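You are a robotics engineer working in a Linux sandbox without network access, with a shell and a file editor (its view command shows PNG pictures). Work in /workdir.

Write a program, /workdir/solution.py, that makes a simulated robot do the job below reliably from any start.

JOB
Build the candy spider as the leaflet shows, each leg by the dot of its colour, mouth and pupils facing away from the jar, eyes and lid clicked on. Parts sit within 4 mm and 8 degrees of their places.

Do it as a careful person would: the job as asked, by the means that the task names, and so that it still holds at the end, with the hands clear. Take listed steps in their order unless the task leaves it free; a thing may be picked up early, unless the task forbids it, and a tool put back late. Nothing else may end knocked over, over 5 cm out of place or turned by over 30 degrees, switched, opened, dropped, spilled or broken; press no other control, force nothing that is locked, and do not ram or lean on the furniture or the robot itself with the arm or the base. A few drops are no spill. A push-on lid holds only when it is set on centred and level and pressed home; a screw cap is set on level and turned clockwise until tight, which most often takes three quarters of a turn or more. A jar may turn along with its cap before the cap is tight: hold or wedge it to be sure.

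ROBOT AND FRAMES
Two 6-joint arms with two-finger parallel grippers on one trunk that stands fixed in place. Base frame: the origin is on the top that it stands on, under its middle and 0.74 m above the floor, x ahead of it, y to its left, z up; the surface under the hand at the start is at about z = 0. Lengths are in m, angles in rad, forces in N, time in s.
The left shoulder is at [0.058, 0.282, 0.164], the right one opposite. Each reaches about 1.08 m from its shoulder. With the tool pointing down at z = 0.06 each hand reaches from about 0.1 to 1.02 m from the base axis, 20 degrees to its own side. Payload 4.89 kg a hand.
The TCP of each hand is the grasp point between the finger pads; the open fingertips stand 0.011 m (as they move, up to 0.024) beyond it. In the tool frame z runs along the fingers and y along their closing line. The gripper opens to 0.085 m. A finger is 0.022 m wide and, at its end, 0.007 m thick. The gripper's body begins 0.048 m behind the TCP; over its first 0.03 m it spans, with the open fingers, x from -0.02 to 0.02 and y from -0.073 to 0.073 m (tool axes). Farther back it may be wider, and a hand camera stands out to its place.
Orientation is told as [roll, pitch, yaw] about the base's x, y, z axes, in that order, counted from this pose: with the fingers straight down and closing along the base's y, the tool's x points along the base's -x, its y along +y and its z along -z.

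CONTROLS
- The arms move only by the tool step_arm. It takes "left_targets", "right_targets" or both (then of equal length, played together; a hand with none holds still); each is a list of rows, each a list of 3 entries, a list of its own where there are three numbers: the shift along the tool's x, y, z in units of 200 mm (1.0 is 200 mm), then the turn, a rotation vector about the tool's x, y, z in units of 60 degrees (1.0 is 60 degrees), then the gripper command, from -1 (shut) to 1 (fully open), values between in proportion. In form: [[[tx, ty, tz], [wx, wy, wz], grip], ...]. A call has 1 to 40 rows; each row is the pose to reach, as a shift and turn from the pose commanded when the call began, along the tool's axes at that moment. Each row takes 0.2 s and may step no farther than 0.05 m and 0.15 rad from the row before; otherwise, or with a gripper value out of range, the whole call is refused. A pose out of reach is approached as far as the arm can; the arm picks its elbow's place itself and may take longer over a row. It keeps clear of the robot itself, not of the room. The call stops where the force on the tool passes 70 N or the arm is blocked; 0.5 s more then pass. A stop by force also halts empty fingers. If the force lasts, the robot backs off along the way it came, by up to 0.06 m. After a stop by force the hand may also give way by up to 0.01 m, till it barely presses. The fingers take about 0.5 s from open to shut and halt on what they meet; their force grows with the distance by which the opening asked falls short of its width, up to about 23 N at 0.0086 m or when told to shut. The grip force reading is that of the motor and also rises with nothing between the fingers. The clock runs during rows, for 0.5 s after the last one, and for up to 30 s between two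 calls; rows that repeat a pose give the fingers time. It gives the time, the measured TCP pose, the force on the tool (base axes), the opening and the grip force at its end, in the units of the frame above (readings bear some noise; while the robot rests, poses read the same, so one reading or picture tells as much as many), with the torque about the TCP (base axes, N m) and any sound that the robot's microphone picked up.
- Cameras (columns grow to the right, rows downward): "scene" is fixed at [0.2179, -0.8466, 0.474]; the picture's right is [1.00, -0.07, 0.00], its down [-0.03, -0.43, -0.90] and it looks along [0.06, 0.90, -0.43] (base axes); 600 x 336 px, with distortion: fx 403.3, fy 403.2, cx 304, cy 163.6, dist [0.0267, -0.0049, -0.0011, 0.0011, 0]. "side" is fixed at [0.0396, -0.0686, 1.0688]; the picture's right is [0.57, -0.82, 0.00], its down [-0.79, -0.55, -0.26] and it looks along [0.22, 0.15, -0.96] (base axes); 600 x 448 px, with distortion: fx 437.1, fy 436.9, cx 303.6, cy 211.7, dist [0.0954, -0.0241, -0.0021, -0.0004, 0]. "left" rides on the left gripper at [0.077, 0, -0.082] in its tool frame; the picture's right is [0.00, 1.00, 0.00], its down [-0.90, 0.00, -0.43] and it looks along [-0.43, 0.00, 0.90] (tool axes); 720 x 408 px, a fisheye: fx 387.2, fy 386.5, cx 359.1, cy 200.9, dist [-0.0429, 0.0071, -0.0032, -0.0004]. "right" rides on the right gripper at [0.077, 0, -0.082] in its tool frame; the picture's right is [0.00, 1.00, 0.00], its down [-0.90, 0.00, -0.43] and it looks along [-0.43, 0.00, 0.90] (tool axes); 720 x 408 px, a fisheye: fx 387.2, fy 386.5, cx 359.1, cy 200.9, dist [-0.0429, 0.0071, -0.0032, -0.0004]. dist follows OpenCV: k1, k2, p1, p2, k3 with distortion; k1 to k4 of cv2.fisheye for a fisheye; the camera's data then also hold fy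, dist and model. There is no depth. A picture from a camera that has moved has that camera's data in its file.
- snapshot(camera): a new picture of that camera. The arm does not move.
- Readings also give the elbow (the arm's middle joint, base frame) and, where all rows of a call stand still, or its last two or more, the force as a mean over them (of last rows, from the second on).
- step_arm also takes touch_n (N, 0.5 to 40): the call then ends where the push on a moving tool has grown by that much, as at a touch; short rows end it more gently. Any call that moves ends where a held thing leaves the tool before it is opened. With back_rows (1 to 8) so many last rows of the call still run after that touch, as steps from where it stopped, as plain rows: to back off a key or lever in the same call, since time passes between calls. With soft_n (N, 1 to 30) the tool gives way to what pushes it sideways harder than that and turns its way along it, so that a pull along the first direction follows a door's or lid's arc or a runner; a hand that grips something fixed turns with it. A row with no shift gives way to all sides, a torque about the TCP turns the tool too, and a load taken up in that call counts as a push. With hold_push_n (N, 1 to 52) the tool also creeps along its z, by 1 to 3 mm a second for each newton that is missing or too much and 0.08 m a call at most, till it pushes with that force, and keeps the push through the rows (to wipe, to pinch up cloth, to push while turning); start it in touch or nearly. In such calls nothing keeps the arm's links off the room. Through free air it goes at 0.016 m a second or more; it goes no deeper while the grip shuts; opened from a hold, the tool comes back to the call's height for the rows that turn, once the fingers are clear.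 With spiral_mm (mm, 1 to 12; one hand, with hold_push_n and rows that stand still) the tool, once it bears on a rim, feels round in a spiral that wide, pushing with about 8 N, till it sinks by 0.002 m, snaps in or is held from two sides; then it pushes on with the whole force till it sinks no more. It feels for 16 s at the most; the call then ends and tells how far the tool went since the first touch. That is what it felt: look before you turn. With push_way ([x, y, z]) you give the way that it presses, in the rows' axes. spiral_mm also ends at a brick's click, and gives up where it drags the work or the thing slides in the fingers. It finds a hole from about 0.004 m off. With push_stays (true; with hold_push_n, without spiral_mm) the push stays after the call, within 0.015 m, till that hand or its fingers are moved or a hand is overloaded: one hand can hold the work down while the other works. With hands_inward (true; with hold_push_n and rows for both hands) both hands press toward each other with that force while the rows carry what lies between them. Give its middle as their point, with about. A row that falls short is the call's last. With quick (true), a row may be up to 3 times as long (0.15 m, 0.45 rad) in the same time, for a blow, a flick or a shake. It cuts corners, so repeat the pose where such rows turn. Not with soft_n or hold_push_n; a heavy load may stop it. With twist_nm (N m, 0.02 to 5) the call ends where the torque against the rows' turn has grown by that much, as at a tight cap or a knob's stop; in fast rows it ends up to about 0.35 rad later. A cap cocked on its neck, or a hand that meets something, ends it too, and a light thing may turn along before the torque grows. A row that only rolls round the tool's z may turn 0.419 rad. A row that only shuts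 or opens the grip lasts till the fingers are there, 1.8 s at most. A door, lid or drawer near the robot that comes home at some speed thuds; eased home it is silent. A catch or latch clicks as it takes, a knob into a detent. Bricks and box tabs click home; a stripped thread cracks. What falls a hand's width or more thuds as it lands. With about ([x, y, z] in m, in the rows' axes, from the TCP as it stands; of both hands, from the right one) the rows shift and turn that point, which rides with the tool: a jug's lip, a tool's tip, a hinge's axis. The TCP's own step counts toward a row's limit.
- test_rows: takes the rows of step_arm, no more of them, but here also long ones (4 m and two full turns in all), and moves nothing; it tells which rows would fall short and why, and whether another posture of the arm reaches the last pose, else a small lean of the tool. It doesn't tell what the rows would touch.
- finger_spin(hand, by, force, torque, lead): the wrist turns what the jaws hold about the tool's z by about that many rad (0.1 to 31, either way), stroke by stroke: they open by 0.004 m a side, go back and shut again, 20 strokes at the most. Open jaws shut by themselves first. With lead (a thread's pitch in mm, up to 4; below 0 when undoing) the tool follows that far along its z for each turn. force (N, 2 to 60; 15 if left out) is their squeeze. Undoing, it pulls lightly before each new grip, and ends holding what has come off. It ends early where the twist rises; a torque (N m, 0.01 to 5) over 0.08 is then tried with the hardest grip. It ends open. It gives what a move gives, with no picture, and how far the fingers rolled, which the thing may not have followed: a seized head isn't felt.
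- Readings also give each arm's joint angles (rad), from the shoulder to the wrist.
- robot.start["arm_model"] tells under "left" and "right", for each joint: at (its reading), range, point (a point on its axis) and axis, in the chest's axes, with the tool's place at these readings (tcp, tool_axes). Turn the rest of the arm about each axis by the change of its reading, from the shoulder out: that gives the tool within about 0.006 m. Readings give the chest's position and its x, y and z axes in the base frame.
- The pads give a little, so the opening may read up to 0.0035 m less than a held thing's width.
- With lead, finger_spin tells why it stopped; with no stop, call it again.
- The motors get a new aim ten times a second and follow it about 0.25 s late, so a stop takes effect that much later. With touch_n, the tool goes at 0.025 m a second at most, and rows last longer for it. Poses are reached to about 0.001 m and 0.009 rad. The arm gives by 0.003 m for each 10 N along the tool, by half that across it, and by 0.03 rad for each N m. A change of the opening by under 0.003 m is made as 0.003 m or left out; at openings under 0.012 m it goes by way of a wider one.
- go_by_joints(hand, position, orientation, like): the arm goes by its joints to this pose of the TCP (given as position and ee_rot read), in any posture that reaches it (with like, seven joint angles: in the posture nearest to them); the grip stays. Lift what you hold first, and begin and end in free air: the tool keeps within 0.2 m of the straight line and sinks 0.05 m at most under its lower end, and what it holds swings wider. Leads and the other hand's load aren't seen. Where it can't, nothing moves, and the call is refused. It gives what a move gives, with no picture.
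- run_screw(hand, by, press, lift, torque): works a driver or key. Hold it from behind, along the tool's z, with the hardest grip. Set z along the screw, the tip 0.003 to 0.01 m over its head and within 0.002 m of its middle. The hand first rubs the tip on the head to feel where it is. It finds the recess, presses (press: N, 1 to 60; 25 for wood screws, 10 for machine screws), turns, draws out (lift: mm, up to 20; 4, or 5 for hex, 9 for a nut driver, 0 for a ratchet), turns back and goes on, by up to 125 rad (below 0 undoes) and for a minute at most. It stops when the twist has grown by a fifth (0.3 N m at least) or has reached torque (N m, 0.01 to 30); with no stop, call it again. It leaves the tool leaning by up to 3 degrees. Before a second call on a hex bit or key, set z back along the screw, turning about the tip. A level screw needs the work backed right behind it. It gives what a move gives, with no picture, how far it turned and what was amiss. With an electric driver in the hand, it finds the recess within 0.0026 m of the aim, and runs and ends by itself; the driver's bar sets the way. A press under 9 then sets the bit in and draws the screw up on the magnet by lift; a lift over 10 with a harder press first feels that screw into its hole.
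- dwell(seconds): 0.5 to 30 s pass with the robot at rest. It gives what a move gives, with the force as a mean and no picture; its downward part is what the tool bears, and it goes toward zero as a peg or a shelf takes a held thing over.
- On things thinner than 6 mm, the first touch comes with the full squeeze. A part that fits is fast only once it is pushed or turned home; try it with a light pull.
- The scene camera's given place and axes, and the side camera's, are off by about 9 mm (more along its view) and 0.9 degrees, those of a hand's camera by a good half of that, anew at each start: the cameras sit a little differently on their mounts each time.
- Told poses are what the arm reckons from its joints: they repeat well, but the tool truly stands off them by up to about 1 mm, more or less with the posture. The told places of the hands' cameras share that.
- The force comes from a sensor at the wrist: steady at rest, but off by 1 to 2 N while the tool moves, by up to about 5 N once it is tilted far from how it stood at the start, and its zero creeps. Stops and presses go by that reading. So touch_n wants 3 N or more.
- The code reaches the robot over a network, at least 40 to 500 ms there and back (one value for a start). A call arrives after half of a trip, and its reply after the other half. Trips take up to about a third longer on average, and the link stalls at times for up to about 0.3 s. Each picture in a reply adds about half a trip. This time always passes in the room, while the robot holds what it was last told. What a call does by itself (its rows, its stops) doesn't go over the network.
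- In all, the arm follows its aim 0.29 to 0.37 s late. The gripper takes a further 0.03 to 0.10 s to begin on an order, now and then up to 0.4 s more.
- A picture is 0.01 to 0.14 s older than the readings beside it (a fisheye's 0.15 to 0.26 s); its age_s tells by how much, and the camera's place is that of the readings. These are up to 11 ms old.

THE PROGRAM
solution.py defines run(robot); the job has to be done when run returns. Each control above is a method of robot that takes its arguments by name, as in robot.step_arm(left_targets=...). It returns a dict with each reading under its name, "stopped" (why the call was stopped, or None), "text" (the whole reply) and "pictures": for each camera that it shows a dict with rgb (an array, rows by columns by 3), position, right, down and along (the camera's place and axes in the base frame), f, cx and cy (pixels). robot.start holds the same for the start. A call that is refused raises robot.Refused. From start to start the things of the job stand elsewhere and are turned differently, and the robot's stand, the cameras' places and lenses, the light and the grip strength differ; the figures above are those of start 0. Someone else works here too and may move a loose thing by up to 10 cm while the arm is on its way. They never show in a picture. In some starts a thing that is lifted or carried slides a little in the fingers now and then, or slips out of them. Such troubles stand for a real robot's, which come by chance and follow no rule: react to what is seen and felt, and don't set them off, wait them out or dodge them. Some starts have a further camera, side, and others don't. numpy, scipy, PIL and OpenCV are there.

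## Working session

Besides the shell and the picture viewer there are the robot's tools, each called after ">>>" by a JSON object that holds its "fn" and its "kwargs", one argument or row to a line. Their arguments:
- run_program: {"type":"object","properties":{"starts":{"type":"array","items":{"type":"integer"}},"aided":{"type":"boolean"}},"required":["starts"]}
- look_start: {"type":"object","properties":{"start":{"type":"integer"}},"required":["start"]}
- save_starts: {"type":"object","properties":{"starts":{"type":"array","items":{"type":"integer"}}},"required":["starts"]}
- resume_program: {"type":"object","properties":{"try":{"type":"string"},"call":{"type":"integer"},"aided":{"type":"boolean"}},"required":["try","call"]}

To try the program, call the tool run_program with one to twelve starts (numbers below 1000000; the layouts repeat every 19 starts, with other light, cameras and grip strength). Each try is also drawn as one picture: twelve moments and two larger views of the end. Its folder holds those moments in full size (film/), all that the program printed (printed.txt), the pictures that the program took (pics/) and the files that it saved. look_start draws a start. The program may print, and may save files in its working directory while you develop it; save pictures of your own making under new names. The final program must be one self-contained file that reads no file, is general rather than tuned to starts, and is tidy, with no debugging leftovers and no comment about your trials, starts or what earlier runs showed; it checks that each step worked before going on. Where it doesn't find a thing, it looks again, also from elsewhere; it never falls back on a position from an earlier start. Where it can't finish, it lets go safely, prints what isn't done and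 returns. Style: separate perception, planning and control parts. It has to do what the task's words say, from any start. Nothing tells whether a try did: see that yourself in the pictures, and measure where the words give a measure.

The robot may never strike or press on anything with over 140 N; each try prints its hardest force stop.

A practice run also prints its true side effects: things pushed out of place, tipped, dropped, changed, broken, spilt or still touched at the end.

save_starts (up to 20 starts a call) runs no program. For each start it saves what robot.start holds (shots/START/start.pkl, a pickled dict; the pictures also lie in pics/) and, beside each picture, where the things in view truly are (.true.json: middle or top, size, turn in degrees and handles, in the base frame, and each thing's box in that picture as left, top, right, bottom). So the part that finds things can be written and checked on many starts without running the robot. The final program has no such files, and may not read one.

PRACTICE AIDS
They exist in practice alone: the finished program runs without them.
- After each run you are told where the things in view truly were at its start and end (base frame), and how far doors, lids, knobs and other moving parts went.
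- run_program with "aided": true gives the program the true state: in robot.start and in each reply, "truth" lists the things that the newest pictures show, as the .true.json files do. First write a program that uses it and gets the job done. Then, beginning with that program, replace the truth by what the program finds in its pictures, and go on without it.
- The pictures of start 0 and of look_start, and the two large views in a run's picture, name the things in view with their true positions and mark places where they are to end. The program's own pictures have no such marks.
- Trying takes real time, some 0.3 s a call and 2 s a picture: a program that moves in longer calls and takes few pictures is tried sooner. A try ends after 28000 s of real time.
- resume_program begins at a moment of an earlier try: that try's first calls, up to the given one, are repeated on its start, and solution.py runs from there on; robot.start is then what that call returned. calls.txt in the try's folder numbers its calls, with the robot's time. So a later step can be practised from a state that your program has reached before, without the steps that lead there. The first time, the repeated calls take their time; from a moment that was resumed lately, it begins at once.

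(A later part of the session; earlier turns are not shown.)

```bash
cd /workdir && cat src/5_*.py src/6_*.py
```

```text
# ----------------------------------------------------------------------------------------------
# Control
# ----------------------------------------------------------------------------------------------


class Setback(Exception):
    """A step didn't go as planned; it may be tried again."""


class Dropped(Setback):
    """The part left the fingers."""


class OutOfReach(Setback):
    """The arm fell short of its aim."""


class Missing(Setback):
    """A search didn't turn up the part."""


class BodyLost(Setback):
    """The body isn't where it was last seen."""


@dataclass(eq=False)
class Load:
    """A held part, its grip, and its pose in the tool frame."""
    thing: Thing
    grip: Grip
    hold: np.ndarray


class Hand:
    """One arm with its gripper and camera."""

    def __init__(self, robot, side):
        self.robot, self.side = robot, side
        self.camera, self.other, self.load = Camera(), None, None
        self.clicks = 0
        self.read(robot.start)
        self.opening = min(self.width, OPEN)

    def read(self, reply):
        axes = Rotation.from_euler('xyz', reply[self.side + '_ee_rot']).as_matrix() @ DOWN
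        self.tool = pose(axes, reply[self.side + '_position'])
        self.width = max(reply[self.side + '_grip_width'], 0.0)
        self.force = np.array(reply[self.side + '_ft_force'])
        if self.load:
            self.load.thing.pose = self.tool @ self.load.hold

    def send(self, poses, **options):
        """One call of step_arm; true if it ended early."""
        rows = []
        for tool in poses:
            step = inv(self.tool) @ tool
            rows.append([(step[:3, 3] / 0.2).tolist(), (rotvec(step[:3, :3]) / (np.pi / 3)).tolist(),
                         float(2 * self.opening / OPEN - 1)])
        reply = self.robot.step_arm(**{self.side + '_targets': rows}, **options)
        self.read(reply)
        self.other.read(reply)
        self.clicks += any('snap' in line or 'click' in line for line in reply['text'].splitlines() if 'heard' in line)
        if self.load and self.width < self.load.grip.width / 2:
            name, self.load = self.load.thing.kind.name, None
            raise Dropped(f'the {name} left the fingers')
        if 'out of reach' in reply['text']:
            raise OutOfReach(f'the {self.side} hand fell short of its aim')
        return reply['stopped'] is not None

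    def follow(self, poses, stride=0.045, **options):
        """Move through poses; true if a touch ended the move."""
        fine, last = [], self.tool
        for tool in poses:
            distance, angle = gap(last, tool)
            count = int(max(distance / stride, angle / 0.135)) + 1
            turn = rotvec(last[:3, :3].T @ tool[:3, :3])
            fine += [pose(last[:3, :3] @ rot(turn * share), last[:3, 3] + share * (tool[:3, 3] - last[:3, 3]))
                     for share in np.arange(1, count + 1) / count]
            last = tool
        while fine:
            count = next((i for i, tool in enumerate(fine[:39]) if gap(self.tool, tool)[1] > 2.8), 39)
            batch, fine = fine[:count], fine[count:]
            if self.send(batch + batch[-1:], **options):
                if 'touch_n' not in options:
                    raise Setback(f'the {self.side} hand was stopped on its way')
                return True
            if fine and (gap(self.tool, fine[0])[0] > 0.049 or gap(self.tool, fine[0])[1] > 0.149):
                return self.follow(fine, stride, **options)
        return False

    def settle(self, tool):
        """Go to a nearby pose, and correct what the arm misses it by."""
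        for _ in range(4):
            distance, angle = gap(self.tool, tool)
            if distance < 0.35 * MM and angle < 0.008:
                return
            self.follow([tool], 0.015)

    def set_opening(self, opening):
        if abs(opening - self.opening) > MM:
            self.opening = opening
            self.send([self.tool] * 2)

    def back_off(self, distance=APPROACH):
        self.follow([shifted(self.tool, -distance * self.tool[:3, 2])], 0.012)

    def grasp(self, thing, grip):
        """From the approach pose, close the fingers on a part and lift it clear."""
        tool, opening = thing.pose @ grip.tool(), self.opening
        self.settle(shifted(tool, -APPROACH * tool[:3, 2]))
        if self.follow([tool], 0.005, touch_n=5):
            self.back_off()
            raise Setback(f'the fingers met something on their way to the {thing.kind.name}')
        self.settle(tool)
        self.set_opening(0.0)
        if abs(self.width - grip.width) > 4 * MM:
            self.set_opening(opening)
            self.back_off()
            raise Setback(f'the fingers did not close on the {thing.kind.name}')
        self.load, thing.base = Load(thing, grip, inv(grip.tool())), None
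        self.follow([shifted(self.tool, Z * (thing.kind.stroke + 0.012))], 0.008)

    def lower(self, tool, push):
        """Go straight down to a pose, with a force of push at the most; gives how far it fell short."""
        before = self.force[2]
        if not self.follow([tool], 0.003, touch_n=push) and self.force[2] - before < 1.0:
            return max(self.tool[2, 3] - tool[2, 3], 0.0)
        return self.tool[2, 3] - tool[2, 3]

    def release(self):
        width, self.load = self.width, None
        self.set_opening(min(width + RELEASE, OPEN))
        self.back_off()

    def press(self, tool, force):
        """Press down with the shut fingers on what lies at their tips at tool; true if it clicks."""
        clicks, above = self.clicks, self.tool
        self.follow([shifted(tool, 3 * MM * Z)], 0.005, touch_n=5)
        self.follow([shifted(tool, -0.014 * Z)], 1.5 * MM, touch_n=force)
        self.follow([above], 0.008)
        return self.clicks > clicks

    def look(self):
        picture = self.robot.snapshot(camera=self.side)['pictures'][self.side]
        grippers = [(gripper_model(round(hand.width / MM), hand is self), hand.tool) for hand in (self, self.other)]
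        return View(picture, self.camera, self.tool, grippers)


# ----------------------------------------------------------------------------------------------
# The job
# ----------------------------------------------------------------------------------------------


class Scout:
    """Moves the hands about, and keeps the scene up to date from their pictures."""

    def __init__(self, scene, planner, hands):
        self.scene, self.planner, self.hands = scene, planner, hands
        self.body = None

    def go(self, hand, tool):
        """Bring a hand to a pose through free air, if need be with the other hand out of the way."""
        path = self.planner.route(hand, tool)
        if path is None and not hand.other.load and self.park(hand.other):
            path = self.planner.route(hand, tool)
        if path is None:
            raise Setback(f'no free way for the {hand.side} hand')
        hand.follow(path)

    def park(self, hand):
        """Take a hand to its side of the table; true if it has moved."""
        parking = self.planner.parking(hand)
        path = self.planner.route(hand, parking) if gap(hand.tool, parking)[0] > 0.01 else None
        if path:
            hand.follow(path)
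        return bool(path)

    def pictures(self, hand, poses, count=99):
        """Views from the first count of the poses that the hand can get to."""
        views = []
        for tool in poses:
            path = self.planner.route(hand, tool)
            if path is None:
                continue
            try:
                hand.follow(path)
            except OutOfReach:
                continue
            hand.set_opening(OPEN)
            views.append(hand.look())
            if len(views) == count:
                break
        return views

    def overview(self, attempt):
        views = []
        for hand in self.hands:
            if not hand.load:
                if not hand.other.load:
                    self.park(hand.other)
                views += self.pictures(hand, self.planner.overview_poses(hand, attempt))
        return views

    def first_look(self):
        """Find the body, calibrate the cameras on it, and note the other parts; gives the dots' colours."""
        views = []
        for attempt in range(3):
            views += self.overview(attempt)
            balance_colours(views)
            fits = [locate(BODY, place, 0.04, nearest(views, place, 1), [], [BOARD_TOP])[0]
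                    for place in sightings(BODY.cue, views, [])[:3]]
            if fits and max(fit.support for fit in fits) > SURE:
                break
        else:
            raise Setback('the body is not to be seen')
        self.body = Thing(BODY, max(fits, key=lambda fit: fit.support).pose)
        self.scene.things.append(self.body)
        self.scene.board = pose(None, self.body.pose[:3, 3] * (1, 1, 0))
        for hand in self.hands[::-1]:
            self.park(hand.other)
            close = self.pictures(hand, self.planner.calibration_poses(hand, self.body.pose[:3, 3]))
            found = calibrate(hand.camera, close, self.body.pose)
            if found is None:
                raise Setback(f"the {hand.side} camera doesn't show the body's dots")
            self.body.pose = found
        self.scene.board = shifted(self.body.pose, -Z * self.body.pose[2, 3])
        self.note_parts(views)
        return dot_colours(self.body.pose, close)

    def note_parts(self, views):
        for stand in (self.scene.board @ stand for stand in LEG_STANDS):
            kind = leg_in_stand(stand, nearest(views, stand[:3, 3], 3), [])
            if kind:
                self.scene.things.append(Thing(kind, stand))
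        for kind in (JAR, LID, HEAD, EYE, EYE):
            self.scene.things += itertools.islice(self.candidates(kind, views), 1)

    def candidates(self, kind, views):
        """Yield parts of a kind that the views seem to show, apart from those known."""
        solids = self.scene.solids()
        for place in sightings(kind.cue, views, solids)[:5]:
            spread = 0.012 if kind.stands else 0.04
            fit = locate(kind, place, spread, nearest(views, place, 3), solids, [self.scene.floor(place)])[0]
            if fit.support > 0.8 * SURE:
                yield Thing(kind, fit.pose)

    def close_views(self, thing, count, wanted=None):
        """Views of a part from several sides, by the hand on its side where that can get there."""
        views = []
        for hand in sorted(self.hands, key=lambda hand: -SIDES[hand.side] * thing.middle[1]):
            if len(views) < count and not hand.load:
                if not hand.other.load:
                    self.park(hand.other)
                poses = self.planner.viewpoints(hand, thing, 0.125 + 1.1 * thing.kind.model.radius, (), wanted)
                views += self.pictures(hand, poses, count - len(views))
        return views

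    def survey(self, thing):
        """Measure a loose part's pose from close by; false if it isn't there."""
        kind = thing.kind
        views = self.close_views(thing, 4 if kind is EYE else 3)
        floors = sorted({float(self.scene.floor(thing.middle, margin)) for margin in (-0.015, 0.015)})
        raised = tilt_of(thing.pose) < 0.2 and thing.pose[2, 3] > 0.024
        fit = locate(kind, thing.middle, 0.008, views, self.scene.solids([thing]), floors, thing.pose if raised else None)[0]
        thing.pose = fit.pose
        return fit.support > SURE

    def find(self, kind, near):
        """A loose part of a kind, freshly measured: a known one, or else one that a search turns up."""
        known = [thing for thing in self.scene.things if thing.kind is kind and thing.base is None]
        for thing in sorted(known, key=lambda thing: norm(thing.middle - near)):
            if self.survey(thing):
                return thing
            self.scene.forget(thing)
        for attempt in range(3):
            for thing in self.candidates(kind, self.overview(attempt)):
                self.scene.things.append(thing)
                if self.survey(thing):
                    return thing
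                self.scene.forget(thing)
        raise Missing(f'no {kind.name} is to be found')

    def confirm(self, hand, thing):
        """Check from the approach pose that a part is still there, and correct its place."""
        fit = fit_edges(thing.kind.model, thing.pose, [hand.look()], self.scene.solids([thing]), level_slack(2 * MM, 0.005))
        if fit.support < 0.75 * SURE or gap(fit.pose, thing.pose)[0] > 4 * MM:
            raise Setback(f'the {thing.kind.name} is no longer where it was')
        thing.pose = fit.pose

    def post_observer(self, hand):
        """Bring the other hand's camera to where it sees the held part from the side."""
        thing = hand.load.thing
        own = unit(apply(hand.tool, hand.camera.mount[:3, 3]) - thing.middle)
        return self.pictures(hand.other, self.planner.viewpoints(hand.other, thing, 0.21, [own]), 1)

    def track(self, views, things):
        """Measure the body, and then each of the things, in views that show them together; true if all are seen."""
        fit = register(views, self.body.pose, self.scene.solids([self.body]))
        if fit.support < SURE:
            raise BodyLost('the body is no longer where it was')
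        self.scene.move(self.body, fit.pose)
        for thing in things:
            fit = refit(thing.kind, thing.pose, views, self.scene.solids([thing]), 4 * MM, 0.08)
            if fit.support < 0.75 * SURE:
                return False
            self.scene.move(thing, fit.pose)
        return True


def nearest(views, place, count):
    """The views that show place from nearest by."""
    showing = [view for view in views if view.shows(view.project(place), 20)] or views
    return sorted(showing, key=lambda view: norm(view.pose[:3, 3] - place))[:count]


def misfit(thing, frame):
    """Distance and angle by which a part is off a pose; a round part may have any turn."""
    distance = norm(thing.middle - apply(frame, thing.kind.model.middle))
    return distance, tilt_of(inv(frame) @ thing.pose) if thing.kind.model.round else gap(thing.pose, frame)[1]


class Builder:
    """Fills the spider's slots one by one, and checks each."""

    def __init__(self, robot):
        self.hands = left, right = [Hand(robot, side) for side in SIDES]
        left.other, right.other = right, left
        self.scene = Scene()
        self.planner = Planner(self.scene, self.hands)
        self.scout = Scout(self.scene, self.planner, self.hands)
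        self.slots = []

    def build(self):
        colours = self.scout.first_look()
        self.slots = leaflet_steps(self.scout.body, colours)
        for slot in self.slots:
            for _ in range(8):
                try:
                    if self.fill(slot):
                        break
                except Setback as setback:
                    print(f'{slot.name}: {setback}')
                    self.recover()
        for hand in self.hands:
            self.scout.park(hand)

    def fill(self, slot):
        """Put a part into a slot, or else turn it so that it can go there next time; true in the first case."""
        thing = self.scout.find(slot.kind, slot.pose[:3, 3])
        move = self.planner.to_seat(thing, slot)
        if move is None:
            move = self.planner.to_rest(thing)
            if move is None:
                raise Setback('no grip on the part')
            self.pick(move, thing)
            self.put_down(move)
            return False
        self.pick(move, thing)
        self.insert(move.hand, slot.base.thing, inv(slot.base.thing.pose) @ move.goal)
        thing.base = slot.base.thing
        self.inspect(slot, thing)
        if slot.kind.clicks:
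            self.click_on(move.hand, thing)
        slot.thing = thing
        return True

    def pick(self, move, thing):
        hand, tool = move.hand, thing.pose @ move.grip.tool()
        self.planner.failed.append((hand, move.grip))
        self.scout.park(hand.other)
        self.scout.go(hand, shifted(tool, -APPROACH * tool[:3, 2]))
        hand.set_opening(move.opening)
        self.scout.confirm(hand, thing)
        hand.grasp(thing, move.grip)
        self.planner.failed.pop()

    def put_down(self, move):
        hand, kind = move.hand, move.hand.load.thing.kind
        self.scout.go(hand, self.planner.hover(kind, move.goal) @ inv(hand.load.hold))
        hand.lower(shifted(move.goal, -2 * MM * Z) @ inv(hand.load.hold), 3.5)
        hand.release()

    def insert(self, hand, base, seat):
        """Carry the held part to its seat on base, line it up by sight, lower it by touch and let go."""
        thing, kind = hand.load.thing, hand.load.thing.kind
        self.scout.go(hand, shifted(self.planner.hover(kind, base.pose @ seat), 4 * MM * Z) @ inv(hand.load.hold))
        self.scout.post_observer(hand)
        for attempt in range(5):
            for _ in range(4):
                self.measure(hand, base)
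                hover = self.planner.hover(kind, base.pose @ seat)
                distance, angle = norm((thing.pose - hover)[:2, 3]), misfit(thing, hover)[1]
                hand.settle(hover @ inv(hand.load.hold))
                if distance < 0.6 * MM and angle < 0.03:
                    break
            above = hand.tool
            short = hand.lower(base.pose @ seat @ inv(hand.load.hold), kind.push)
            self.measure(hand, base)
            distance, angle = misfit(thing, base.pose @ seat)
            if distance < 3 * MM + 2 * MM * kind.clicks and angle < 0.1:
                hand.release()
                return
            hand.follow([shifted(above, 4 * MM * Z)], 0.008)
        raise Setback("the part doesn't go in")

    def measure(self, hand, base):
        """Find from both cameras how the held part lies in the fingers, and where its base is."""
        load, views = hand.load, [hand.look(), hand.other.look()]
        if not self.scout.track(views, [base, load.thing] if base.kind is HEAD else [load.thing]):
            raise Setback("the part doesn't lie in the fingers as it should")
        load.hold = inv(hand.tool) @ load.thing.pose

    def inspect(self, slot, thing):
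        views = [hand.look() for hand in self.hands]
        seen = self.scout.track(views, [thing])
        distance, angle = misfit(thing, slot.pose)
        if not seen or distance > 3.5 * MM or angle > 0.11:
            thing.base = None
            raise Setback("the part doesn't sit in its place")

    def click_on(self, hand, thing):
        top = apply(thing.pose, thing.kind.model.outline[:, 2].max() * Z)
        tool = pose(levelled(hand.tool @ pose(DOWN))[:3, :3] @ DOWN, top + Z * fingertip(0.0))
        hand.follow([shifted(tool, 0.02 * Z)])
        hand.set_opening(0.0)
        for force in (24, 36):
            if hand.press(tool, force):
                return
        thing.base = None
        raise Setback("the part doesn't click")

    def recover(self):
        """After a setback, put down whatever a hand still holds."""
        for hand in self.hands:
            if hand.load:
                move = self.planner.to_rest(hand.load.thing, hand)
                self.put_down(move)


def run(robot):
    Builder(robot).build()
```

```bash
cd /workdir && cat dev/hook.py dev/logs.py dev/sub.py build.sh; cat dev/data.py
```

```text
# ---------------- development trace (not part of the program) ----------------
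import pickle as _pk, time as _tm, traceback as _tb
np.set_printoptions(linewidth=200,suppress=True,precision=4)
_LOG=[]; _TR=open('trace.txt','w'); _N=[0,0]; _TRUTH={}
_NAMES={'spider body':BODY,'globe jar':JAR,'cobweb lid':LID,'spider head':HEAD,'googly eye':EYE,'short spider leg':LEGS[ORANGE],'long spider leg':LEGS[PURPLE]}
def _t(*a): print(*a,file=_TR,flush=True)
_print=print
def print(*a,**k):
    _print(*a,**k)
    if 'file' not in k: _t('!!!',*a)
class _Robot:
    def __init__(s,r): s.r=r; s.start=r.start; s.truth=None
    def snapshot(s,**k):
        r=s.r.snapshot(**k); _N[0]+=1; s.truth=r.get('truth'); s.pic=r['pictures'][k['camera']]; return r
    def step_arm(s,**k):
        r=s.r.step_arm(**k); _N[0]+=1; side='left' if 'left_targets' in k else 'right'; rows=k[side+'_targets']
        extra=[l for l in r['text'].split('\n') if l.strip() and not l.startswith(('left_','right_','left joints','right joints','chest','time','stopped'))]
        _t(f'    #{_N[0]} {side[0]} n{len(rows)} t{r["time"]:.0f}',np.array(r[side+'_position']),'F',np.array(r[side+'_ft_force']),'w',r[side+'_grip_width'],{a:b for a,b in k.items() if 'targets' not in a} or '',(r['stopped'] or '')[:110],extra or '')
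        return r
    def __getattr__(s,n): return getattr(s.r,n)
_look=Hand.look
def _hlook(h):
    v=_look(h); pic=dict(h.robot.pic); pic['rgb']=cv2.imencode('.jpg',pic['rgb'],[1,97,cv2.IMWRITE_JPEG_SAMPLING_FACTOR,cv2.IMWRITE_JPEG_SAMPLING_FACTOR_444])[1]
    v.n=_N[0]; v.truth=h.robot.truth
    _LOG.append(dict(n=v.n,pic=pic,side=h.side,tool=h.tool,width=h.width,other=(h.other.tool,h.other.width),truth=v.truth,camera=dict(h.camera.__dict__)))
    return v
Hand.look=_hlook
def _key(m):
    for k in _NAMES.values():
        if k.model is m: return k.name
    return 'leaflet' if m is LEAFLET else STANDS.index(m)
def _err(kind,T,views):
    tr=[t for v in views for t in (v.truth or []) if _NAMES.get(t['name']) is kind]
    if not tr: return ''
    mid=apply(T,kind.model.middle); t=min(tr[::-1],key=lambda t:norm(np.array(t['centre'])-mid))
    yaw=np.degrees(np.arctan2(T[1,0],T[0,0]))-(t['yaw']+(90 if kind is BODY else 0 if 'leg' in kind.name else -90))
    return f'ERR {((mid-t["centre"])*1000).round(1)} yaw {(yaw+180)%360-180:.1f} tilt {np.degrees(tilt_of(T)):.1f}/{t["tilt"]}'
def _rec(fn,views,solids,**k): _LOG.append(dict(fn=fn,views=[(v.n,v.tool) for v in views],solids=[(_key(m),T) for m,T in solids],**k))
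_locate=locate
def locate(kind,place,spread,views,solids,floors,hint=None):
    t0=_tm.time(); F=_locate(kind,place,spread,views,solids,floors,hint); f=F[0]
    _rec('locate',views,solids,kind=kind.name,place=place,spread=spread,floors=floors,hint=hint,out=f.pose,support=f.support)
    _t(f'  locate {kind.name} {[v.n for v in views]} at {apply(f.pose,kind.model.middle).round(4)} tilt {np.degrees(tilt_of(f.pose)):.0f} s{f.support:.2f}',_err(kind,f.pose,views),f'{_tm.time()-t0:.1f}s'); return F
_refit=refit
def refit(kind,start,views,solids,shift,turn):
    f=_refit(kind,start,views,solids,shift,turn)
    _rec('refit',views,solids,kind=kind.name,start=start,out=f.pose,support=f.support)
    _t(f'  refit {kind.name} {[v.n for v in views]} d {((apply(f.pose,kind.model.middle)-apply(start,kind.model.middle))*1000).round(1)} r {np.degrees(rotvec(f.pose[:3,:3]@start[:3,:3].T)).round(1)} s{f.support:.2f} n{[len(o.points) for o in f.outlines]}',_err(kind,f.pose,views)); return f
_register=register
def register(views,body,solids):
    _rec('register',views,solids,start=body); before=[v.tool for v in views]; f=_register(views,body,solids)
    _t(f'  register d {((f.pose-body)[:3,3]*1000).round(1)} r {np.degrees(rotvec(f.pose[:3,:3]@body[:3,:3].T))[2]:.2f} s{f.support:.2f} n{len(f.outlines[0].points)} others',[((apply(v.tool@inv(b),body[:3,3])-body[:3,3])*1000).round(1) for v,b in zip(views[1:],before[1:])],_err(BODY,f.pose,views)); return f
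def _wrap(cls,name,show):
    fn=getattr(cls,name)
    def w(s,*a,**k):
        t0=_tm.time(); r=fn(s,*a,**k); _t(show(s,r,*a),f'{_tm.time()-t0:.1f}s'); return r
    setattr(cls,name,w)
_wrap(Planner,'choose',lambda s,m,th,goals,*a:f'  choose {th.kind.name} of {len(goals)}: '+(f'{m.hand.side} pt {m.grip.point.round(3)} cl {m.grip.closing.round(2)} po {m.grip.pointing.round(2)} open {m.opening:.3f} goal {m.goal[:3,3].round(3)} tilt {np.degrees(tilt_of(m.goal)):.0f}' if m else 'None'))
_wrap(Hand,'lower',lambda s,r,*a:f'  lower short {r*1000:.1f}')
_misfit=misfit
def misfit(thing,frame):
    r=_misfit(thing,frame); _t(f'  misfit {((thing.middle-apply(frame,thing.kind.model.middle))*1000).round(1)} origin {((thing.pose-frame)[:3,3]*1000).round(1)} {np.degrees(r[1]):.1f}deg'); return r
_confirm=Scout.confirm
def _sconfirm(s,hand,thing):
    global fit_edges
    fe=fit_edges
    def spy(model,start,views,solids,*a):
        f=fe(model,start,views,solids,*a); _rec('confirm',views,solids,kind=thing.kind.name,start=start,out=f.pose,support=f.support)
        _t(f'  confirm {[v.n for v in views]} d {((f.pose-start)[:3,3]*1000).round(1)} s{f.support:.2f}',_err(thing.kind,f.pose,views)); return f
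    fit_edges=spy
    try: return _confirm(s,hand,thing)
    finally: fit_edges=fe
Scout.confirm=_sconfirm
_fill=Builder.fill
def _bfill(s,slot):
    _t(f'== {slot.name} (call {_N[0]}, {_tm.time()-_T0:.0f}s)'); return _fill(s,slot)
Builder.fill=_bfill
_run=run; _T0=_tm.time()
def run(robot):
    try: _run(_Robot(robot))
    except Exception: _t(_tb.format_exc()); raise
    finally: _pk.dump(_LOG,open('log.pkl','wb')); _t('END',_N[0],f'{_tm.time()-_T0:.0f}s')
from data import *
NAMES={k.name:k for k in KINDS.values()}
class Log:
    def __init__(s,run):
        s.path=glob.glob(f'/workdir/runs/{run}')[0]; s.L=pickle.load(open(s.path+'/log.pkl','rb')); s.pics={e['n']:e for e in s.L if 'pic' in e}; s.calls=[e for e in s.L if 'fn' in e]
        s.cams={}
        for side in SIDES:
            c=Camera(); c.__dict__.update([e for e in s.pics.values() if e['side']==side][-1]['camera']); s.cams[side]=c
    def view(s,n,tool=None):
        e=s.pics[n]; pic=dict(e['pic']); pic['rgb']=cv2.imdecode(pic['rgb'],1)
        v=View(pic,s.cams[e['side']],e['tool'] if tool is None else tool,[(gripper_model(round(e['width']/MM),True),e['tool']),(gripper_model(round(e['other'][1]/MM)),e['other'][0])])
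        v.n,v.truth,v.side=n,e['truth'],e['side']; return v
    def args(s,c):
        return [s.view(n,T) for n,T in c['views']],[(NAMES[k].model if k in NAMES else LEAFLET if k=='leaflet' else STANDS[k],T) for k,T in c['solids']]
    def call(s,n,fn=None): return [c for c in s.calls if c['views'] and n in [a for a,_ in c['views']] and (c['fn']==fn if fn else c['fn']!='register')][-1]
    def show(s,ns,name='o',size=400,cols=4,r=None):
        ims=[];lab=[]
        for n in ns:
            c=s.call(n); V,S=s.args(c)
            for v in V: ims.append(overlay(v,NAMES[c['kind']].model,c['out'],size=size,solids=S,r=r)); lab.append(v.n)
        sheet(ims,cols,name,1,lab)
    def raw(s,ns,name='o',cols=2,scale=1): sheet([gam(s.view(n).rgb,0.8) for n in ns],cols,name,scale,ns)
def sub(path, old, new, count=1):
    path='/workdir/src/'+{'g':'1_geometry','m':'2_models','p':'3_perception','q':'4_planning','c':'5_control','j':'6_job'}[path]+'.py' if len(path)==1 else path
    s=open(path).read(); assert old in s, (path, old); open(path,'w').write(s.replace(old,new,count))
def between(path, a, b, new):
    path='/workdir/src/'+{'g':'1_geometry','m':'2_models','p':'3_perception','q':'4_planning','c':'5_control','j':'6_job'}[path]+'.py'
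    s=open(path).read(); i=s.index(a); j=s.index(b,i+1) if b else len(s); open(path,'w').write(s[:i]+new+s[j:])
#!/bin/bash
# build.sh [extra files]: spider.py is the clean program; solution.py gets the extras appended
cd /workdir; cat src/[0-9]_*.py > dev/spider.py; cat dev/spider.py "$@" > solution.py
import glob,pickle,sys; sys.path.insert(0,'/workdir/dev')
from spider import *
from view import sheet,grid,gam
np.set_printoptions(linewidth=200,suppress=True,precision=4)
SETS={int(d.split('start')[1]):d for d in sorted(glob.glob('/workdir/runs/01[23]_start*'))}
def load_views(path):
    cams={'left':Camera(),'right':Camera()}; out=[]
    for e in pickle.load(open(path+'/log.pkl','rb')):
        if 'pic' not in e: continue
        pic=dict(e['pic']); pic['rgb']=cv2.imdecode(pic['rgb'],1)
        v=View(pic,cams[e['side']],e['tool'],[(gripper_model(round(w/MM),T is e['tool']),T) for T,w in ((e['tool'],e['width']),e['other'])])
        v.tag,v.side,v.truth,v.entry=e['tag'],e['side'],e['truth'],e; out.append(v)
    balance_colours([v for v in out if v.tag=="over"])
    return out
KINDS={'spider body':BODY,'globe jar':JAR,'cobweb lid':LID,'spider head':HEAD,'googly eye':EYE,'short spider leg':LEGS[ORANGE],'long spider leg':LEGS[PURPLE]}
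def truth_things(V):
    seen={}
    for v in V:
        for t in v.truth:
            if t['name'] in KINDS: seen[(t['name'],round(t['centre'][0],2),round(t['centre'][1],2))]=t
    out=[]
    for t in seen.values():
        k=KINDS[t['name']]; A=rot(Z*np.radians(t['yaw']+(90 if k is BODY else 0 if 'leg' in k.name else -90)))
        th=Thing(k,pose(A,np.array(t['centre'])-A@k.model.middle)); th.t=t; out.append(th)
    return out
def calibrated(s):
    V=load_views(SETS[s]); M=pickle.load(open('/workdir/dev/mounts.pkl','rb'))[s]
    for v in V: v.camera.mount=M[v.side]
    return V
def overlay(v,model,T,r=None,size=300,solids=()):
    c=v.project(apply(T,model.middle)); r=r or int(1.15*model.radius*387/norm(v.pose[:3,3]-apply(T,model.middle))); k=size/(2*r)
    M=np.array([[k,0,(r-c[0])*k],[0,k,(r-c[1])*k]]); im=cv2.warpAffine(gam(v.rgb,0.8),M,(size,size),flags=cv2.INTER_CUBIC)
    o=Outline(v,model,T,solids,3); off,tr=o.match(np.zeros(len(o.points)),1.0)
    for p,t in zip(o.pixels@M[:,:2].T+M[:,2],tr): cv2.circle(im,tuple(p.round().astype(int)),1,(0,255,0) if t>0.4 else (255,0,0),-1)
    return im
```

View /workdir/start0/pics/000_scene.png

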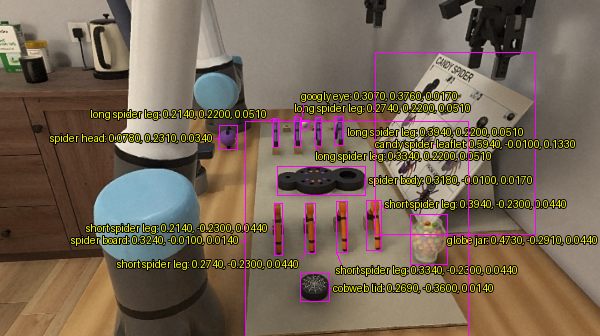

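```bash
cd /workdir && grep -n "==" runs/015_start1/trace.txt | head -20; awk '/== orange leg at -73/{c++} c==1' runs/015_start1/trace.txt | cut -c1-210 | head -90
```

```text
36:== jar (call 53, 56s)
57:== jar (call 73, 80s)
127:== lid (call 146, 153s)
172:== orange leg at -73 degrees (call 187, 197s)
286:== orange leg at -73 degrees (call 280, 275s)
296:== orange leg at -73 degrees (call 291, 289s)
322:== orange leg at -73 degrees (call 324, 325s)
345:== orange leg at -73 degrees (call 354, 361s)
354:== orange leg at -73 degrees (call 361, 371s)
363:== orange leg at -73 degrees (call 368, 381s)
390:== orange leg at -73 degrees (call 402, 422s)
398:== orange leg at -107 degrees (call 408, 431s)
425:== orange leg at -107 degrees (call 442, 479s)
430:== orange leg at -107 degrees (call 446, 487s)
442:== orange leg at -107 degrees (call 456, 502s)
460:== orange leg at -107 degrees (call 472, 526s)
499:== orange leg at -107 degrees (call 519, 590s)
508:== orange leg at -107 degrees (call 526, 600s)
519:== orange leg at -107 degrees (call 535, 615s)
524:== orange leg at 73 degrees (call 539, 622s)
== orange leg at -73 degrees (call 187, 197s)
    #188 l n30 t405 [0.3601 0.4699 0.3307] F [ 0.7 -0.4 -0.4] w 0.0852   
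    #189 r n15 t409 [ 0.368  -0.1753  0.1029] F [-0.2 -1.2  0.7] w 0.0   
    #190 r n2 t411 [ 0.368  -0.1753  0.1029] F [-0.3 -1.2  0.8] w 0.0852   
    #192 r n20 t416 [ 0.3591 -0.2992  0.0879] F [-1.2  0.9  2. ] w 0.0852   
    #194 r n27 t423 [ 0.3107 -0.245   0.1278] F [-0.5 -1.1  0.4] w 0.0852   
    #195 r n6 t425 [ 0.3048 -0.2406  0.1327] F [-0.7 -1.2  0.7] w 0.0852   
  locate orange leg [191, 193, 196] at [ 0.3242 -0.2283  0.0456] tilt 0 s0.67 ERR [0.2 1.7 1.6] yaw 0.5 tilt 0.1/0 0.8s
  choose orange leg of 1: right pt [0.029 0.    0.047] cl [0. 1. 0.] po [ 0.  0. -1.] open 0.036 goal [ 0.366 -0.046  0.029] tilt 0 0.0s
    #197 r n24 t432 [ 0.325  -0.2222  0.1303] F [-0.3 -0.7 -0.4] w 0.0852   
    #198 r n2 t434 [ 0.3249 -0.2221  0.1302] F [-0.4 -0.8 -0.6] w 0.036   
  confirm [199] d [ 0.5 -0.3 -0.3] s0.70 ERR [0.7 1.4 1.3] yaw 0.5 tilt 0.1/0
    #200 r n2 t436 [ 0.3249 -0.2232  0.1301] F [-0.4 -0.7 -0.1] w 0.036   
    #201 r n2 t437 [ 0.3241 -0.2232  0.1293] F [-0.4 -0.6  0.2] w 0.036   
    #202 r n2 t438 [ 0.3255 -0.2234  0.1294] F [-0.8 -0.8  0.5] w 0.036   
    #203 r n2 t440 [ 0.3241 -0.2222  0.1304] F [-0.5 -0.8  0.2] w 0.036   
    #204 r n11 t443 [ 0.3247 -0.223   0.0844] F [-0.4 -1.  -0.2] w 0.036 {'touch_n': 5}  
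    #205 r n2 t444 [ 0.3247 -0.223   0.0845] F [-0.6 -0.9  0.1] w 0.012   
    #206 r n5 t446 [ 0.3247 -0.223   0.1113] F [-0.3 -0.5 -0.1] w 0.012   
    #207 r n8 t449 [ 0.3749 -0.0746  0.1109] F [-1.2 -1.  -0.1] w 0.012   
    #208 l n32 t456 [ 0.4967 -0.0979  0.186 ] F [1.2 1.4 0.6] w 0.0852   
  register d [-0.8 -0.   0. ] r 0.20 s0.87 n285 others [array([-1. , -0.4,  0.1])] ERR [-0.3  0.3  0.8] yaw 0.2 tilt 0.2/0
  refit orange leg [210, 211] d [-0.2  0.3 -0.1] r [ 0.6  0.7 -1.1] s0.52 n[173, 170] ERR [-0.4  1.1  0.4] yaw -1.1 tilt 0.5/1
  misfit [ 0.9 -0.5  4. ] origin [ 1.6 -0.1  4.2] 1.4deg
    #212 r n2 t459 [ 0.3738 -0.0739  0.1069] F [-0.5 -0.6  0.2] w 0.012   
  register d [-0.   0.4  0.1] r -0.00 s0.87 n286 others [array([-0.8,  0.4,  0.1])] ERR [-0.4  0.7  0.8] yaw 0.2 tilt 0.1/0
  refit orange leg [213, 214] d [ 0.   0.1 -0.1] r [ 0.2 -0.1 -0. ] s0.50 n[172, 166] ERR [-0.4  1.9  0.4] yaw -0.9 tilt 0.5/0
  misfit [-0.1 -0.1 -0.1] origin [-0.1  0.   0.1] 0.4deg
    #215 r n8 t462 [ 0.3735 -0.0732  0.0973] F [-0.1 -0.5 -0.5] w 0.012 {'touch_n': 3.5} stopped in row 6 (right hand): the force on the tool changed by as much as was asked; the commanded pose now l 
  lower short 10.4 1.0s
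  register d [ 0.1  0.1 -0.1] r -0.03 s0.88 n298 others [array([-0.7,  0.3,  0. ])] ERR [-0.2  0.8  0.8] yaw 0.2 tilt 0.1/0
  refit orange leg [216, 217] d [-0.2  0.2  0.5] r [-0.3  0.2 -0.2] s0.50 n[164, 146] ERR [0.1 2.  0.3] yaw -1.1 tilt 0.5/1
  misfit [-0.7  0.9 10.9] origin [-0.7  1.  11.1] 0.6deg
    #218 r n3 t464 [ 0.3736 -0.0742  0.1116] F [ 0.  -0.8 -0.3] w 0.012   
  register d [-0.4 -0.2 -0. ] r -0.05 s0.87 n281 others [array([-0.9,  0.2,  0.1])] ERR [-0.6  0.6  0.8] yaw 0.1 tilt 0.2/0
  refit orange leg [219, 220] d [ 0.2 -0.1 -0.4] r [ 0.3 -0.   0.3] s0.51 n[172, 168] ERR [-0.6  1.4  0.2] yaw -0.9 tilt 0.3/1
  misfit [ 0.1 -0.5  4.9] origin [-0.  -0.6  4.8] 0.3deg
    #221 r n2 t466 [ 0.3737 -0.0741  0.1063] F [-0.3 -0.6 -0.1] w 0.012   
    #222 r n2 t468 [ 0.3732 -0.0734  0.1071] F [ 0.  -0.6 -0.2] w 0.012   
    #223 r n2 t469 [ 0.3729 -0.0742  0.107 ] F [-0.5 -0.5 -0.1] w 0.012   
    #224 r n2 t470 [ 0.3739 -0.074   0.1061] F [-0.3 -0.4 -0.1] w 0.012   
    #225 r n8 t472 [ 0.3735 -0.0744  0.0998] F [-0.1 -0.8  1. ] w 0.012 {'touch_n': 3.5} stopped in row 5 (right hand): the force on the tool changed by as much as was asked; the commanded pose now l 
  lower short 13.1 0.7s
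  register d [ 0.3  0.1 -0. ] r -0.03 s0.88 n286 others [array([-0.8,  0.2,  0.1])] ERR [-0.3  0.7  0.8] yaw 0.1 tilt 0.2/0
  refit orange leg [226, 227] d [ 0.  -0.   0.1] r [-0.1 -0.2 -0. ] s0.52 n[164, 154] ERR [-0.7  1.5  0.5] yaw -0.9 tilt 0.4/1
  misfit [-0.3 -0.4 13.2] origin [-0.3 -0.4 13.3] 0.3deg
    #228 r n3 t474 [ 0.3736 -0.0738  0.1101] F [-0.3 -0.3 -0.7] w 0.012   
  register d [ 0.1 -0.3 -0. ] r -0.00 s0.88 n284 others [array([-0.6,  0.1,  0.1])] ERR [-0.2  0.4  0.7] yaw 0.1 tilt 0.2/0
  refit orange leg [229, 230] d [ 0.1 -0.1 -0.1] r [-0.1  0.1  0.3] s0.51 n[173, 166] ERR [-0.1  1.7  0.8] yaw -0.7 tilt 0.4/1
  misfit [0.3 0.  3.5] origin [ 0.2 -0.1  3.2] 0.6deg
    #231 r n2 t477 [ 0.3737 -0.0736  0.107 ] F [-0.7 -0.5 -0.5] w 0.012   
    #232 r n2 t478 [ 0.3738 -0.0737  0.107 ] F [-0.9 -0.3 -0.2] w 0.012   
    #233 r n2 t479 [ 0.374  -0.0749  0.1059] F [-0.2 -0.5 -0.5] w 0.012   
    #234 r n2 t481 [ 0.3732 -0.0737  0.107 ] F [ 0.  -0.4 -0.3] w 0.012   
    #235 r n8 t483 [ 0.3734 -0.0733  0.0937] F [-0.2 -0.4  0. ] w 0.012 {'touch_n': 3.5} stopped in row 7 (right hand): the force on the tool changed by as much as was asked; the commanded pose now l 
  lower short 7.0 1.2s
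  register d [0.3 0.2 0. ] r 0.13 s0.87 n297 others [array([-0.4,  0.5,  0.1])] ERR [0.1 0.6 0.7] yaw 0.2 tilt 0.1/0
  refit orange leg [236, 237] d [-0.2  0.2  0.3] r [ 0.2  0.1 -0.4] s0.51 n[160, 144] ERR [0.3 1.8 0.6] yaw -1.1 tilt 0.6/1
  misfit [-0.8  0.9  7.2] origin [-0.6  1.1  7.5] 0.6deg
    #238 r n4 t485 [ 0.3737 -0.0746  0.1111] F [-0.4 -0.4 -0.4] w 0.012   
  register d [-0.2 -1.2  0. ] r 0.46 s0.88 n292 others [array([-0.5,  0. ,  0.1])] ERR [-0.1  0.5  0.7] yaw 0.7 tilt 0.1/0
  refit orange leg [239, 240] d [ 0.2 -0.1 -0.2] r [-0.1 -0.1  0.2] s0.51 n[173, 166] ERR [0.4 1.1 0.7] yaw -0.4 tilt 0.4/0
  misfit [-1.1  0.3  4.4] origin [-0.6  0.4  4.4] 1.1deg
    #241 r n2 t488 [ 0.3735 -0.0742  0.1069] F [-0.5 -0.3  0.2] w 0.012   
    #242 r n2 t489 [ 0.3747 -0.0749  0.107 ] F [-0.4 -0.5  0.1] w 0.012   
    #243 r n2 t490 [ 0.3747 -0.0749  0.107 ] F [-0.7 -0.4 -0.1] w 0.012   
    #244 r n2 t492 [ 0.3746 -0.0751  0.107 ] F [-0.8 -0.6  0.1] w 0.012   
  register d [-0.1  0.4  0. ] r -0.03 s0.87 n285 others [array([-0.5,  0.4,  0.1])] ERR [-0.2  0.9  0.8] yaw 0.6 tilt 0.1/0
  refit orange leg [245, 246] d [-0.  -0.  -0.1] r [0.1 0.1 0. ] s0.51 n[171, 167] ERR [-0.2  1.9  0.5] yaw -0.6 tilt 0.6/1
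  misfit [ 0.4 -0.4  0. ] origin [ 0.6 -0.2  0.3] 0.6deg
    #247 r n2 t494 [ 0.3746 -0.0743  0.1059] F [-0.4 -0.3 -0.2] w 0.012   
    #248 r n2 t495 [ 0.3738 -0.0741  0.1075] F [-0.4 -0.6 -0.3] w 0.012   
    #249 r n2 t496 [ 0.3741 -0.0755  0.1062] F [-0.2 -0.7 -0.2] w 0.012   
    #250 r n2 t498 [ 0.3749 -0.0741  0.1072] F [-0.4 -0.6 -0.3] w 0.012   
  register d [ 0.1 -0.1 -0. ] r -0.05 s0.87 n287 others [array([-0.4,  0.4,  0.1])] ERR [-0.1  0.8  0.8] yaw 0.6 tilt 0.1/0
  refit orange leg [251, 252] d [-0.1  0.   0.1] r [ 0.2 -0.1 -0.3] s0.51 n[173, 167] ERR [0.1 1.6 0.8] yaw -1.4 tilt 0.4/1
  misfit [0.6 0.4 0.4] origin [0.7 0.5 0.4] 0.4deg
    #253 r n2 t500 [ 0.3738 -0.0745  0.1071] F [-0.3 -0.1  0. ] w 0.012   
    #254 r n2 t501 [ 0.3746 -0.0741  0.107 ] F [-0.2 -0.4 -0.1] w 0.012   
    #255 r n2 t503 [ 0.3747 -0.0741  0.1063] F [-0.1 -0.6 -0.2] w 0.012   
    #256 r n2 t504 [ 0.3751 -0.0753  0.107 ] F [-0.1 -0.4  0. ] w 0.012   
  register d [-0.1 -0.2  0. ] r 0.01 s0.89 n281 others [array([-0.5,  0.1,  0.1])] ERR [-0.1  0.6  0.8] yaw 0.6 tilt 0.1/0
  refit orange leg [257, 258] d [-0.1 -0.  -0. ] r [-0.   0.3 -0. ] s0.51 n[172, 167] ERR [0.2 1.4 0.6] yaw -1.4 tilt 0.2/1
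  misfit [ 0.8 -0.6  0.1] origin [ 0.9 -0.5  0.2] 0.2deg
    #259 r n2 t506 [ 0.3739 -0.0742  0.1068] F [ 0.  -0.1 -0.3] w 0.012   
    #260 r n2 t507 [ 0.374  -0.0742  0.1068] F [ 0.1 -0.2 -0.2] w 0.012   
    #261 r n2 t509 [ 0.3741 -0.0754  0.107 ] F [ 0.1 -0.1  0.1] w 0.012   
    #262 r n2 t510 [ 0.3748 -0.0741  0.1071] F [-0.3 -0.4  0.3] w 0.012   
    #263 r n8 t512 [ 0.3746 -0.0742  0.1002] F [-0.1 -0.9  1.3] w 0.012 {'touch_n': 3.5} stopped in row 5 (right hand): the force on the tool changed by as much as was asked; the commanded pose now l 
  lower short 13.4 0.9s
```

```bash
cd /workdir && cat dev/dims2.py; cat dev/view.py; cat runs/015_start1/printed.txt | head -30; ls runs/015_start1
```

```text
from dims import *
base=dict(z0=12.8,cr=6.15,ch=12,cd=7.5,kr=10.7,kw=5.75,r0=4.7,r1=4.7,r2=4.7,e=0.2,h=2.8,m0=21,m1=21,m2=21)
name,col,p={'o':('orange leg',ORANGE,dict(base,ku=29.3,kz=47.2,bu=57.5,bz=18.5,fu=71.2,fz=-15.7)),'p':('purple leg',PURPLE,dict(base,ku=37.2,kz=60,bu=73.6,bz=22.9,fu=91,fz=-15.7))}[sys.argv[1]]
m,D,poses=fit_dims(name,leg(col),p,rounds=5,free=(0,1,5))
print(np.array([(P-d[0])[:3,3] for P,d in zip(poses,D)]).T*1000)
ims=[overlay(v,m,poses[i],size=500,solids=D[i][2]) for i in (0,4) for v in D[i][1]]
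sheet(ims,3,'leg'+sys.argv[1])
import numpy as np, cv2, pickle
def sheet(ims, cols, name, scale=1.0, labels=None):
    out=[]
    for i,im in enumerate(ims):
        im=np.ascontiguousarray(im[:,:,::-1]) if im.ndim==3 else cv2.cvtColor(im,cv2.COLOR_GRAY2BGR)
        if scale!=1: im=cv2.resize(im,None,fx=scale,fy=scale,interpolation=cv2.INTER_AREA if scale<1 else cv2.INTER_CUBIC)
        cv2.putText(im,str(labels[i]) if labels else str(i),(4,16),0,0.55,(0,255,0),1,cv2.LINE_AA)
        out.append(im)
    h=max(i.shape[0] for i in out); w=max(i.shape[1] for i in out)
    out=[np.pad(i,((0,h-i.shape[0]),(0,w-i.shape[1]),(0,0))) for i in out]
    while len(out)%cols: out.append(np.zeros_like(out[0]))
    cv2.imwrite('/workdir/v/'+name+'.png',np.vstack([np.hstack(out[r:r+cols]) for r in range(0,len(out),cols)]))
def load(p): return pickle.load(open(p,'rb'))
def grid(im,res,step=0.005,cx=0,cy=0):
    im=im.copy(); h,w=im.shape[:2]; ov=im.copy()
    for k in range(-60,61):
        x=int(round((w-1)/2+(k*step-cx)/res)); y=int(round((h-1)/2-(k*step-cy)/res)); col=(0,255,255) if k%2==0 else (0,120,255)
        cv2.line(ov,(x,0),(x,h),col,1); cv2.line(ov,(0,y),(w,y),col,1)
    im=cv2.addWeighted(im,0.8,ov,0.2,0)
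    for k in range(-60,61,2):
        x=int(round((w-1)/2+(k*step-cx)/res)); y=int(round((h-1)/2-(k*step-cy)/res))
        cv2.putText(im,str(int(round(k*step*1000))),(x-8,h-4),0,0.4,(255,0,0),1); cv2.putText(im,str(int(round(k*step*1000))),(2,y+4),0,0.4,(255,0,0),1)
    return im
def gam(im,g=0.7): return (255*(im/255.)**g).astype(np.uint8)
jar: the jar left the fingers
orange leg at -73 degrees: the part doesn't go in
orange leg at -73 degrees: the right hand was stopped on its way
orange leg at -73 degrees: no grip on the part
orange leg at -73 degrees: no grip on the part
orange leg at -73 degrees: no grip on the part
orange leg at -73 degrees: no grip on the part
orange leg at -73 degrees: no grip on the part
orange leg at -73 degrees: no grip on the part
orange leg at -107 degrees: the orange leg is no longer where it was
orange leg at -107 degrees: the right hand was stopped on its way
orange leg at -107 degrees: the orange leg is no longer where it was
orange leg at -107 degrees: the fingers met something on their way to the orange leg
orange leg at -107 degrees: the fingers met something on their way to the orange leg
orange leg at -107 degrees: no grip on the part
orange leg at -107 degrees: the orange leg is no longer where it was
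orange leg at -107 degrees: the right hand was stopped on its way
orange leg at 73 degrees: the fingers met something on their way to the orange leg
orange leg at 73 degrees: the fingers met something on their way to the orange leg
orange leg at 73 degrees: the fingers met something on their way to the orange leg
orange leg at 73 degrees: the fingers met something on their way to the orange leg
orange leg at 73 degrees: the fingers met something on their way to the orange leg
orange leg at 73 degrees: the fingers met something on their way to the orange leg
orange leg at 73 degrees: the fingers met something on their way to the orange leg
orange leg at 73 degrees: the fingers met something on their way to the orange leg
orange leg at 107 degrees: the fingers met something on their way to the orange leg
orange leg at 107 degrees: the fingers met something on their way to the orange leg
orange leg at 107 degrees: the fingers met something on their way to the orange leg
orange leg at 107 degrees: the fingers met something on their way to the orange leg
orange leg at 107 degrees: the fingers met something on their way to the orange leg
calls.txt
film
film.png
log.pkl
pics
printed.txt
solution.py
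trace.txt
```

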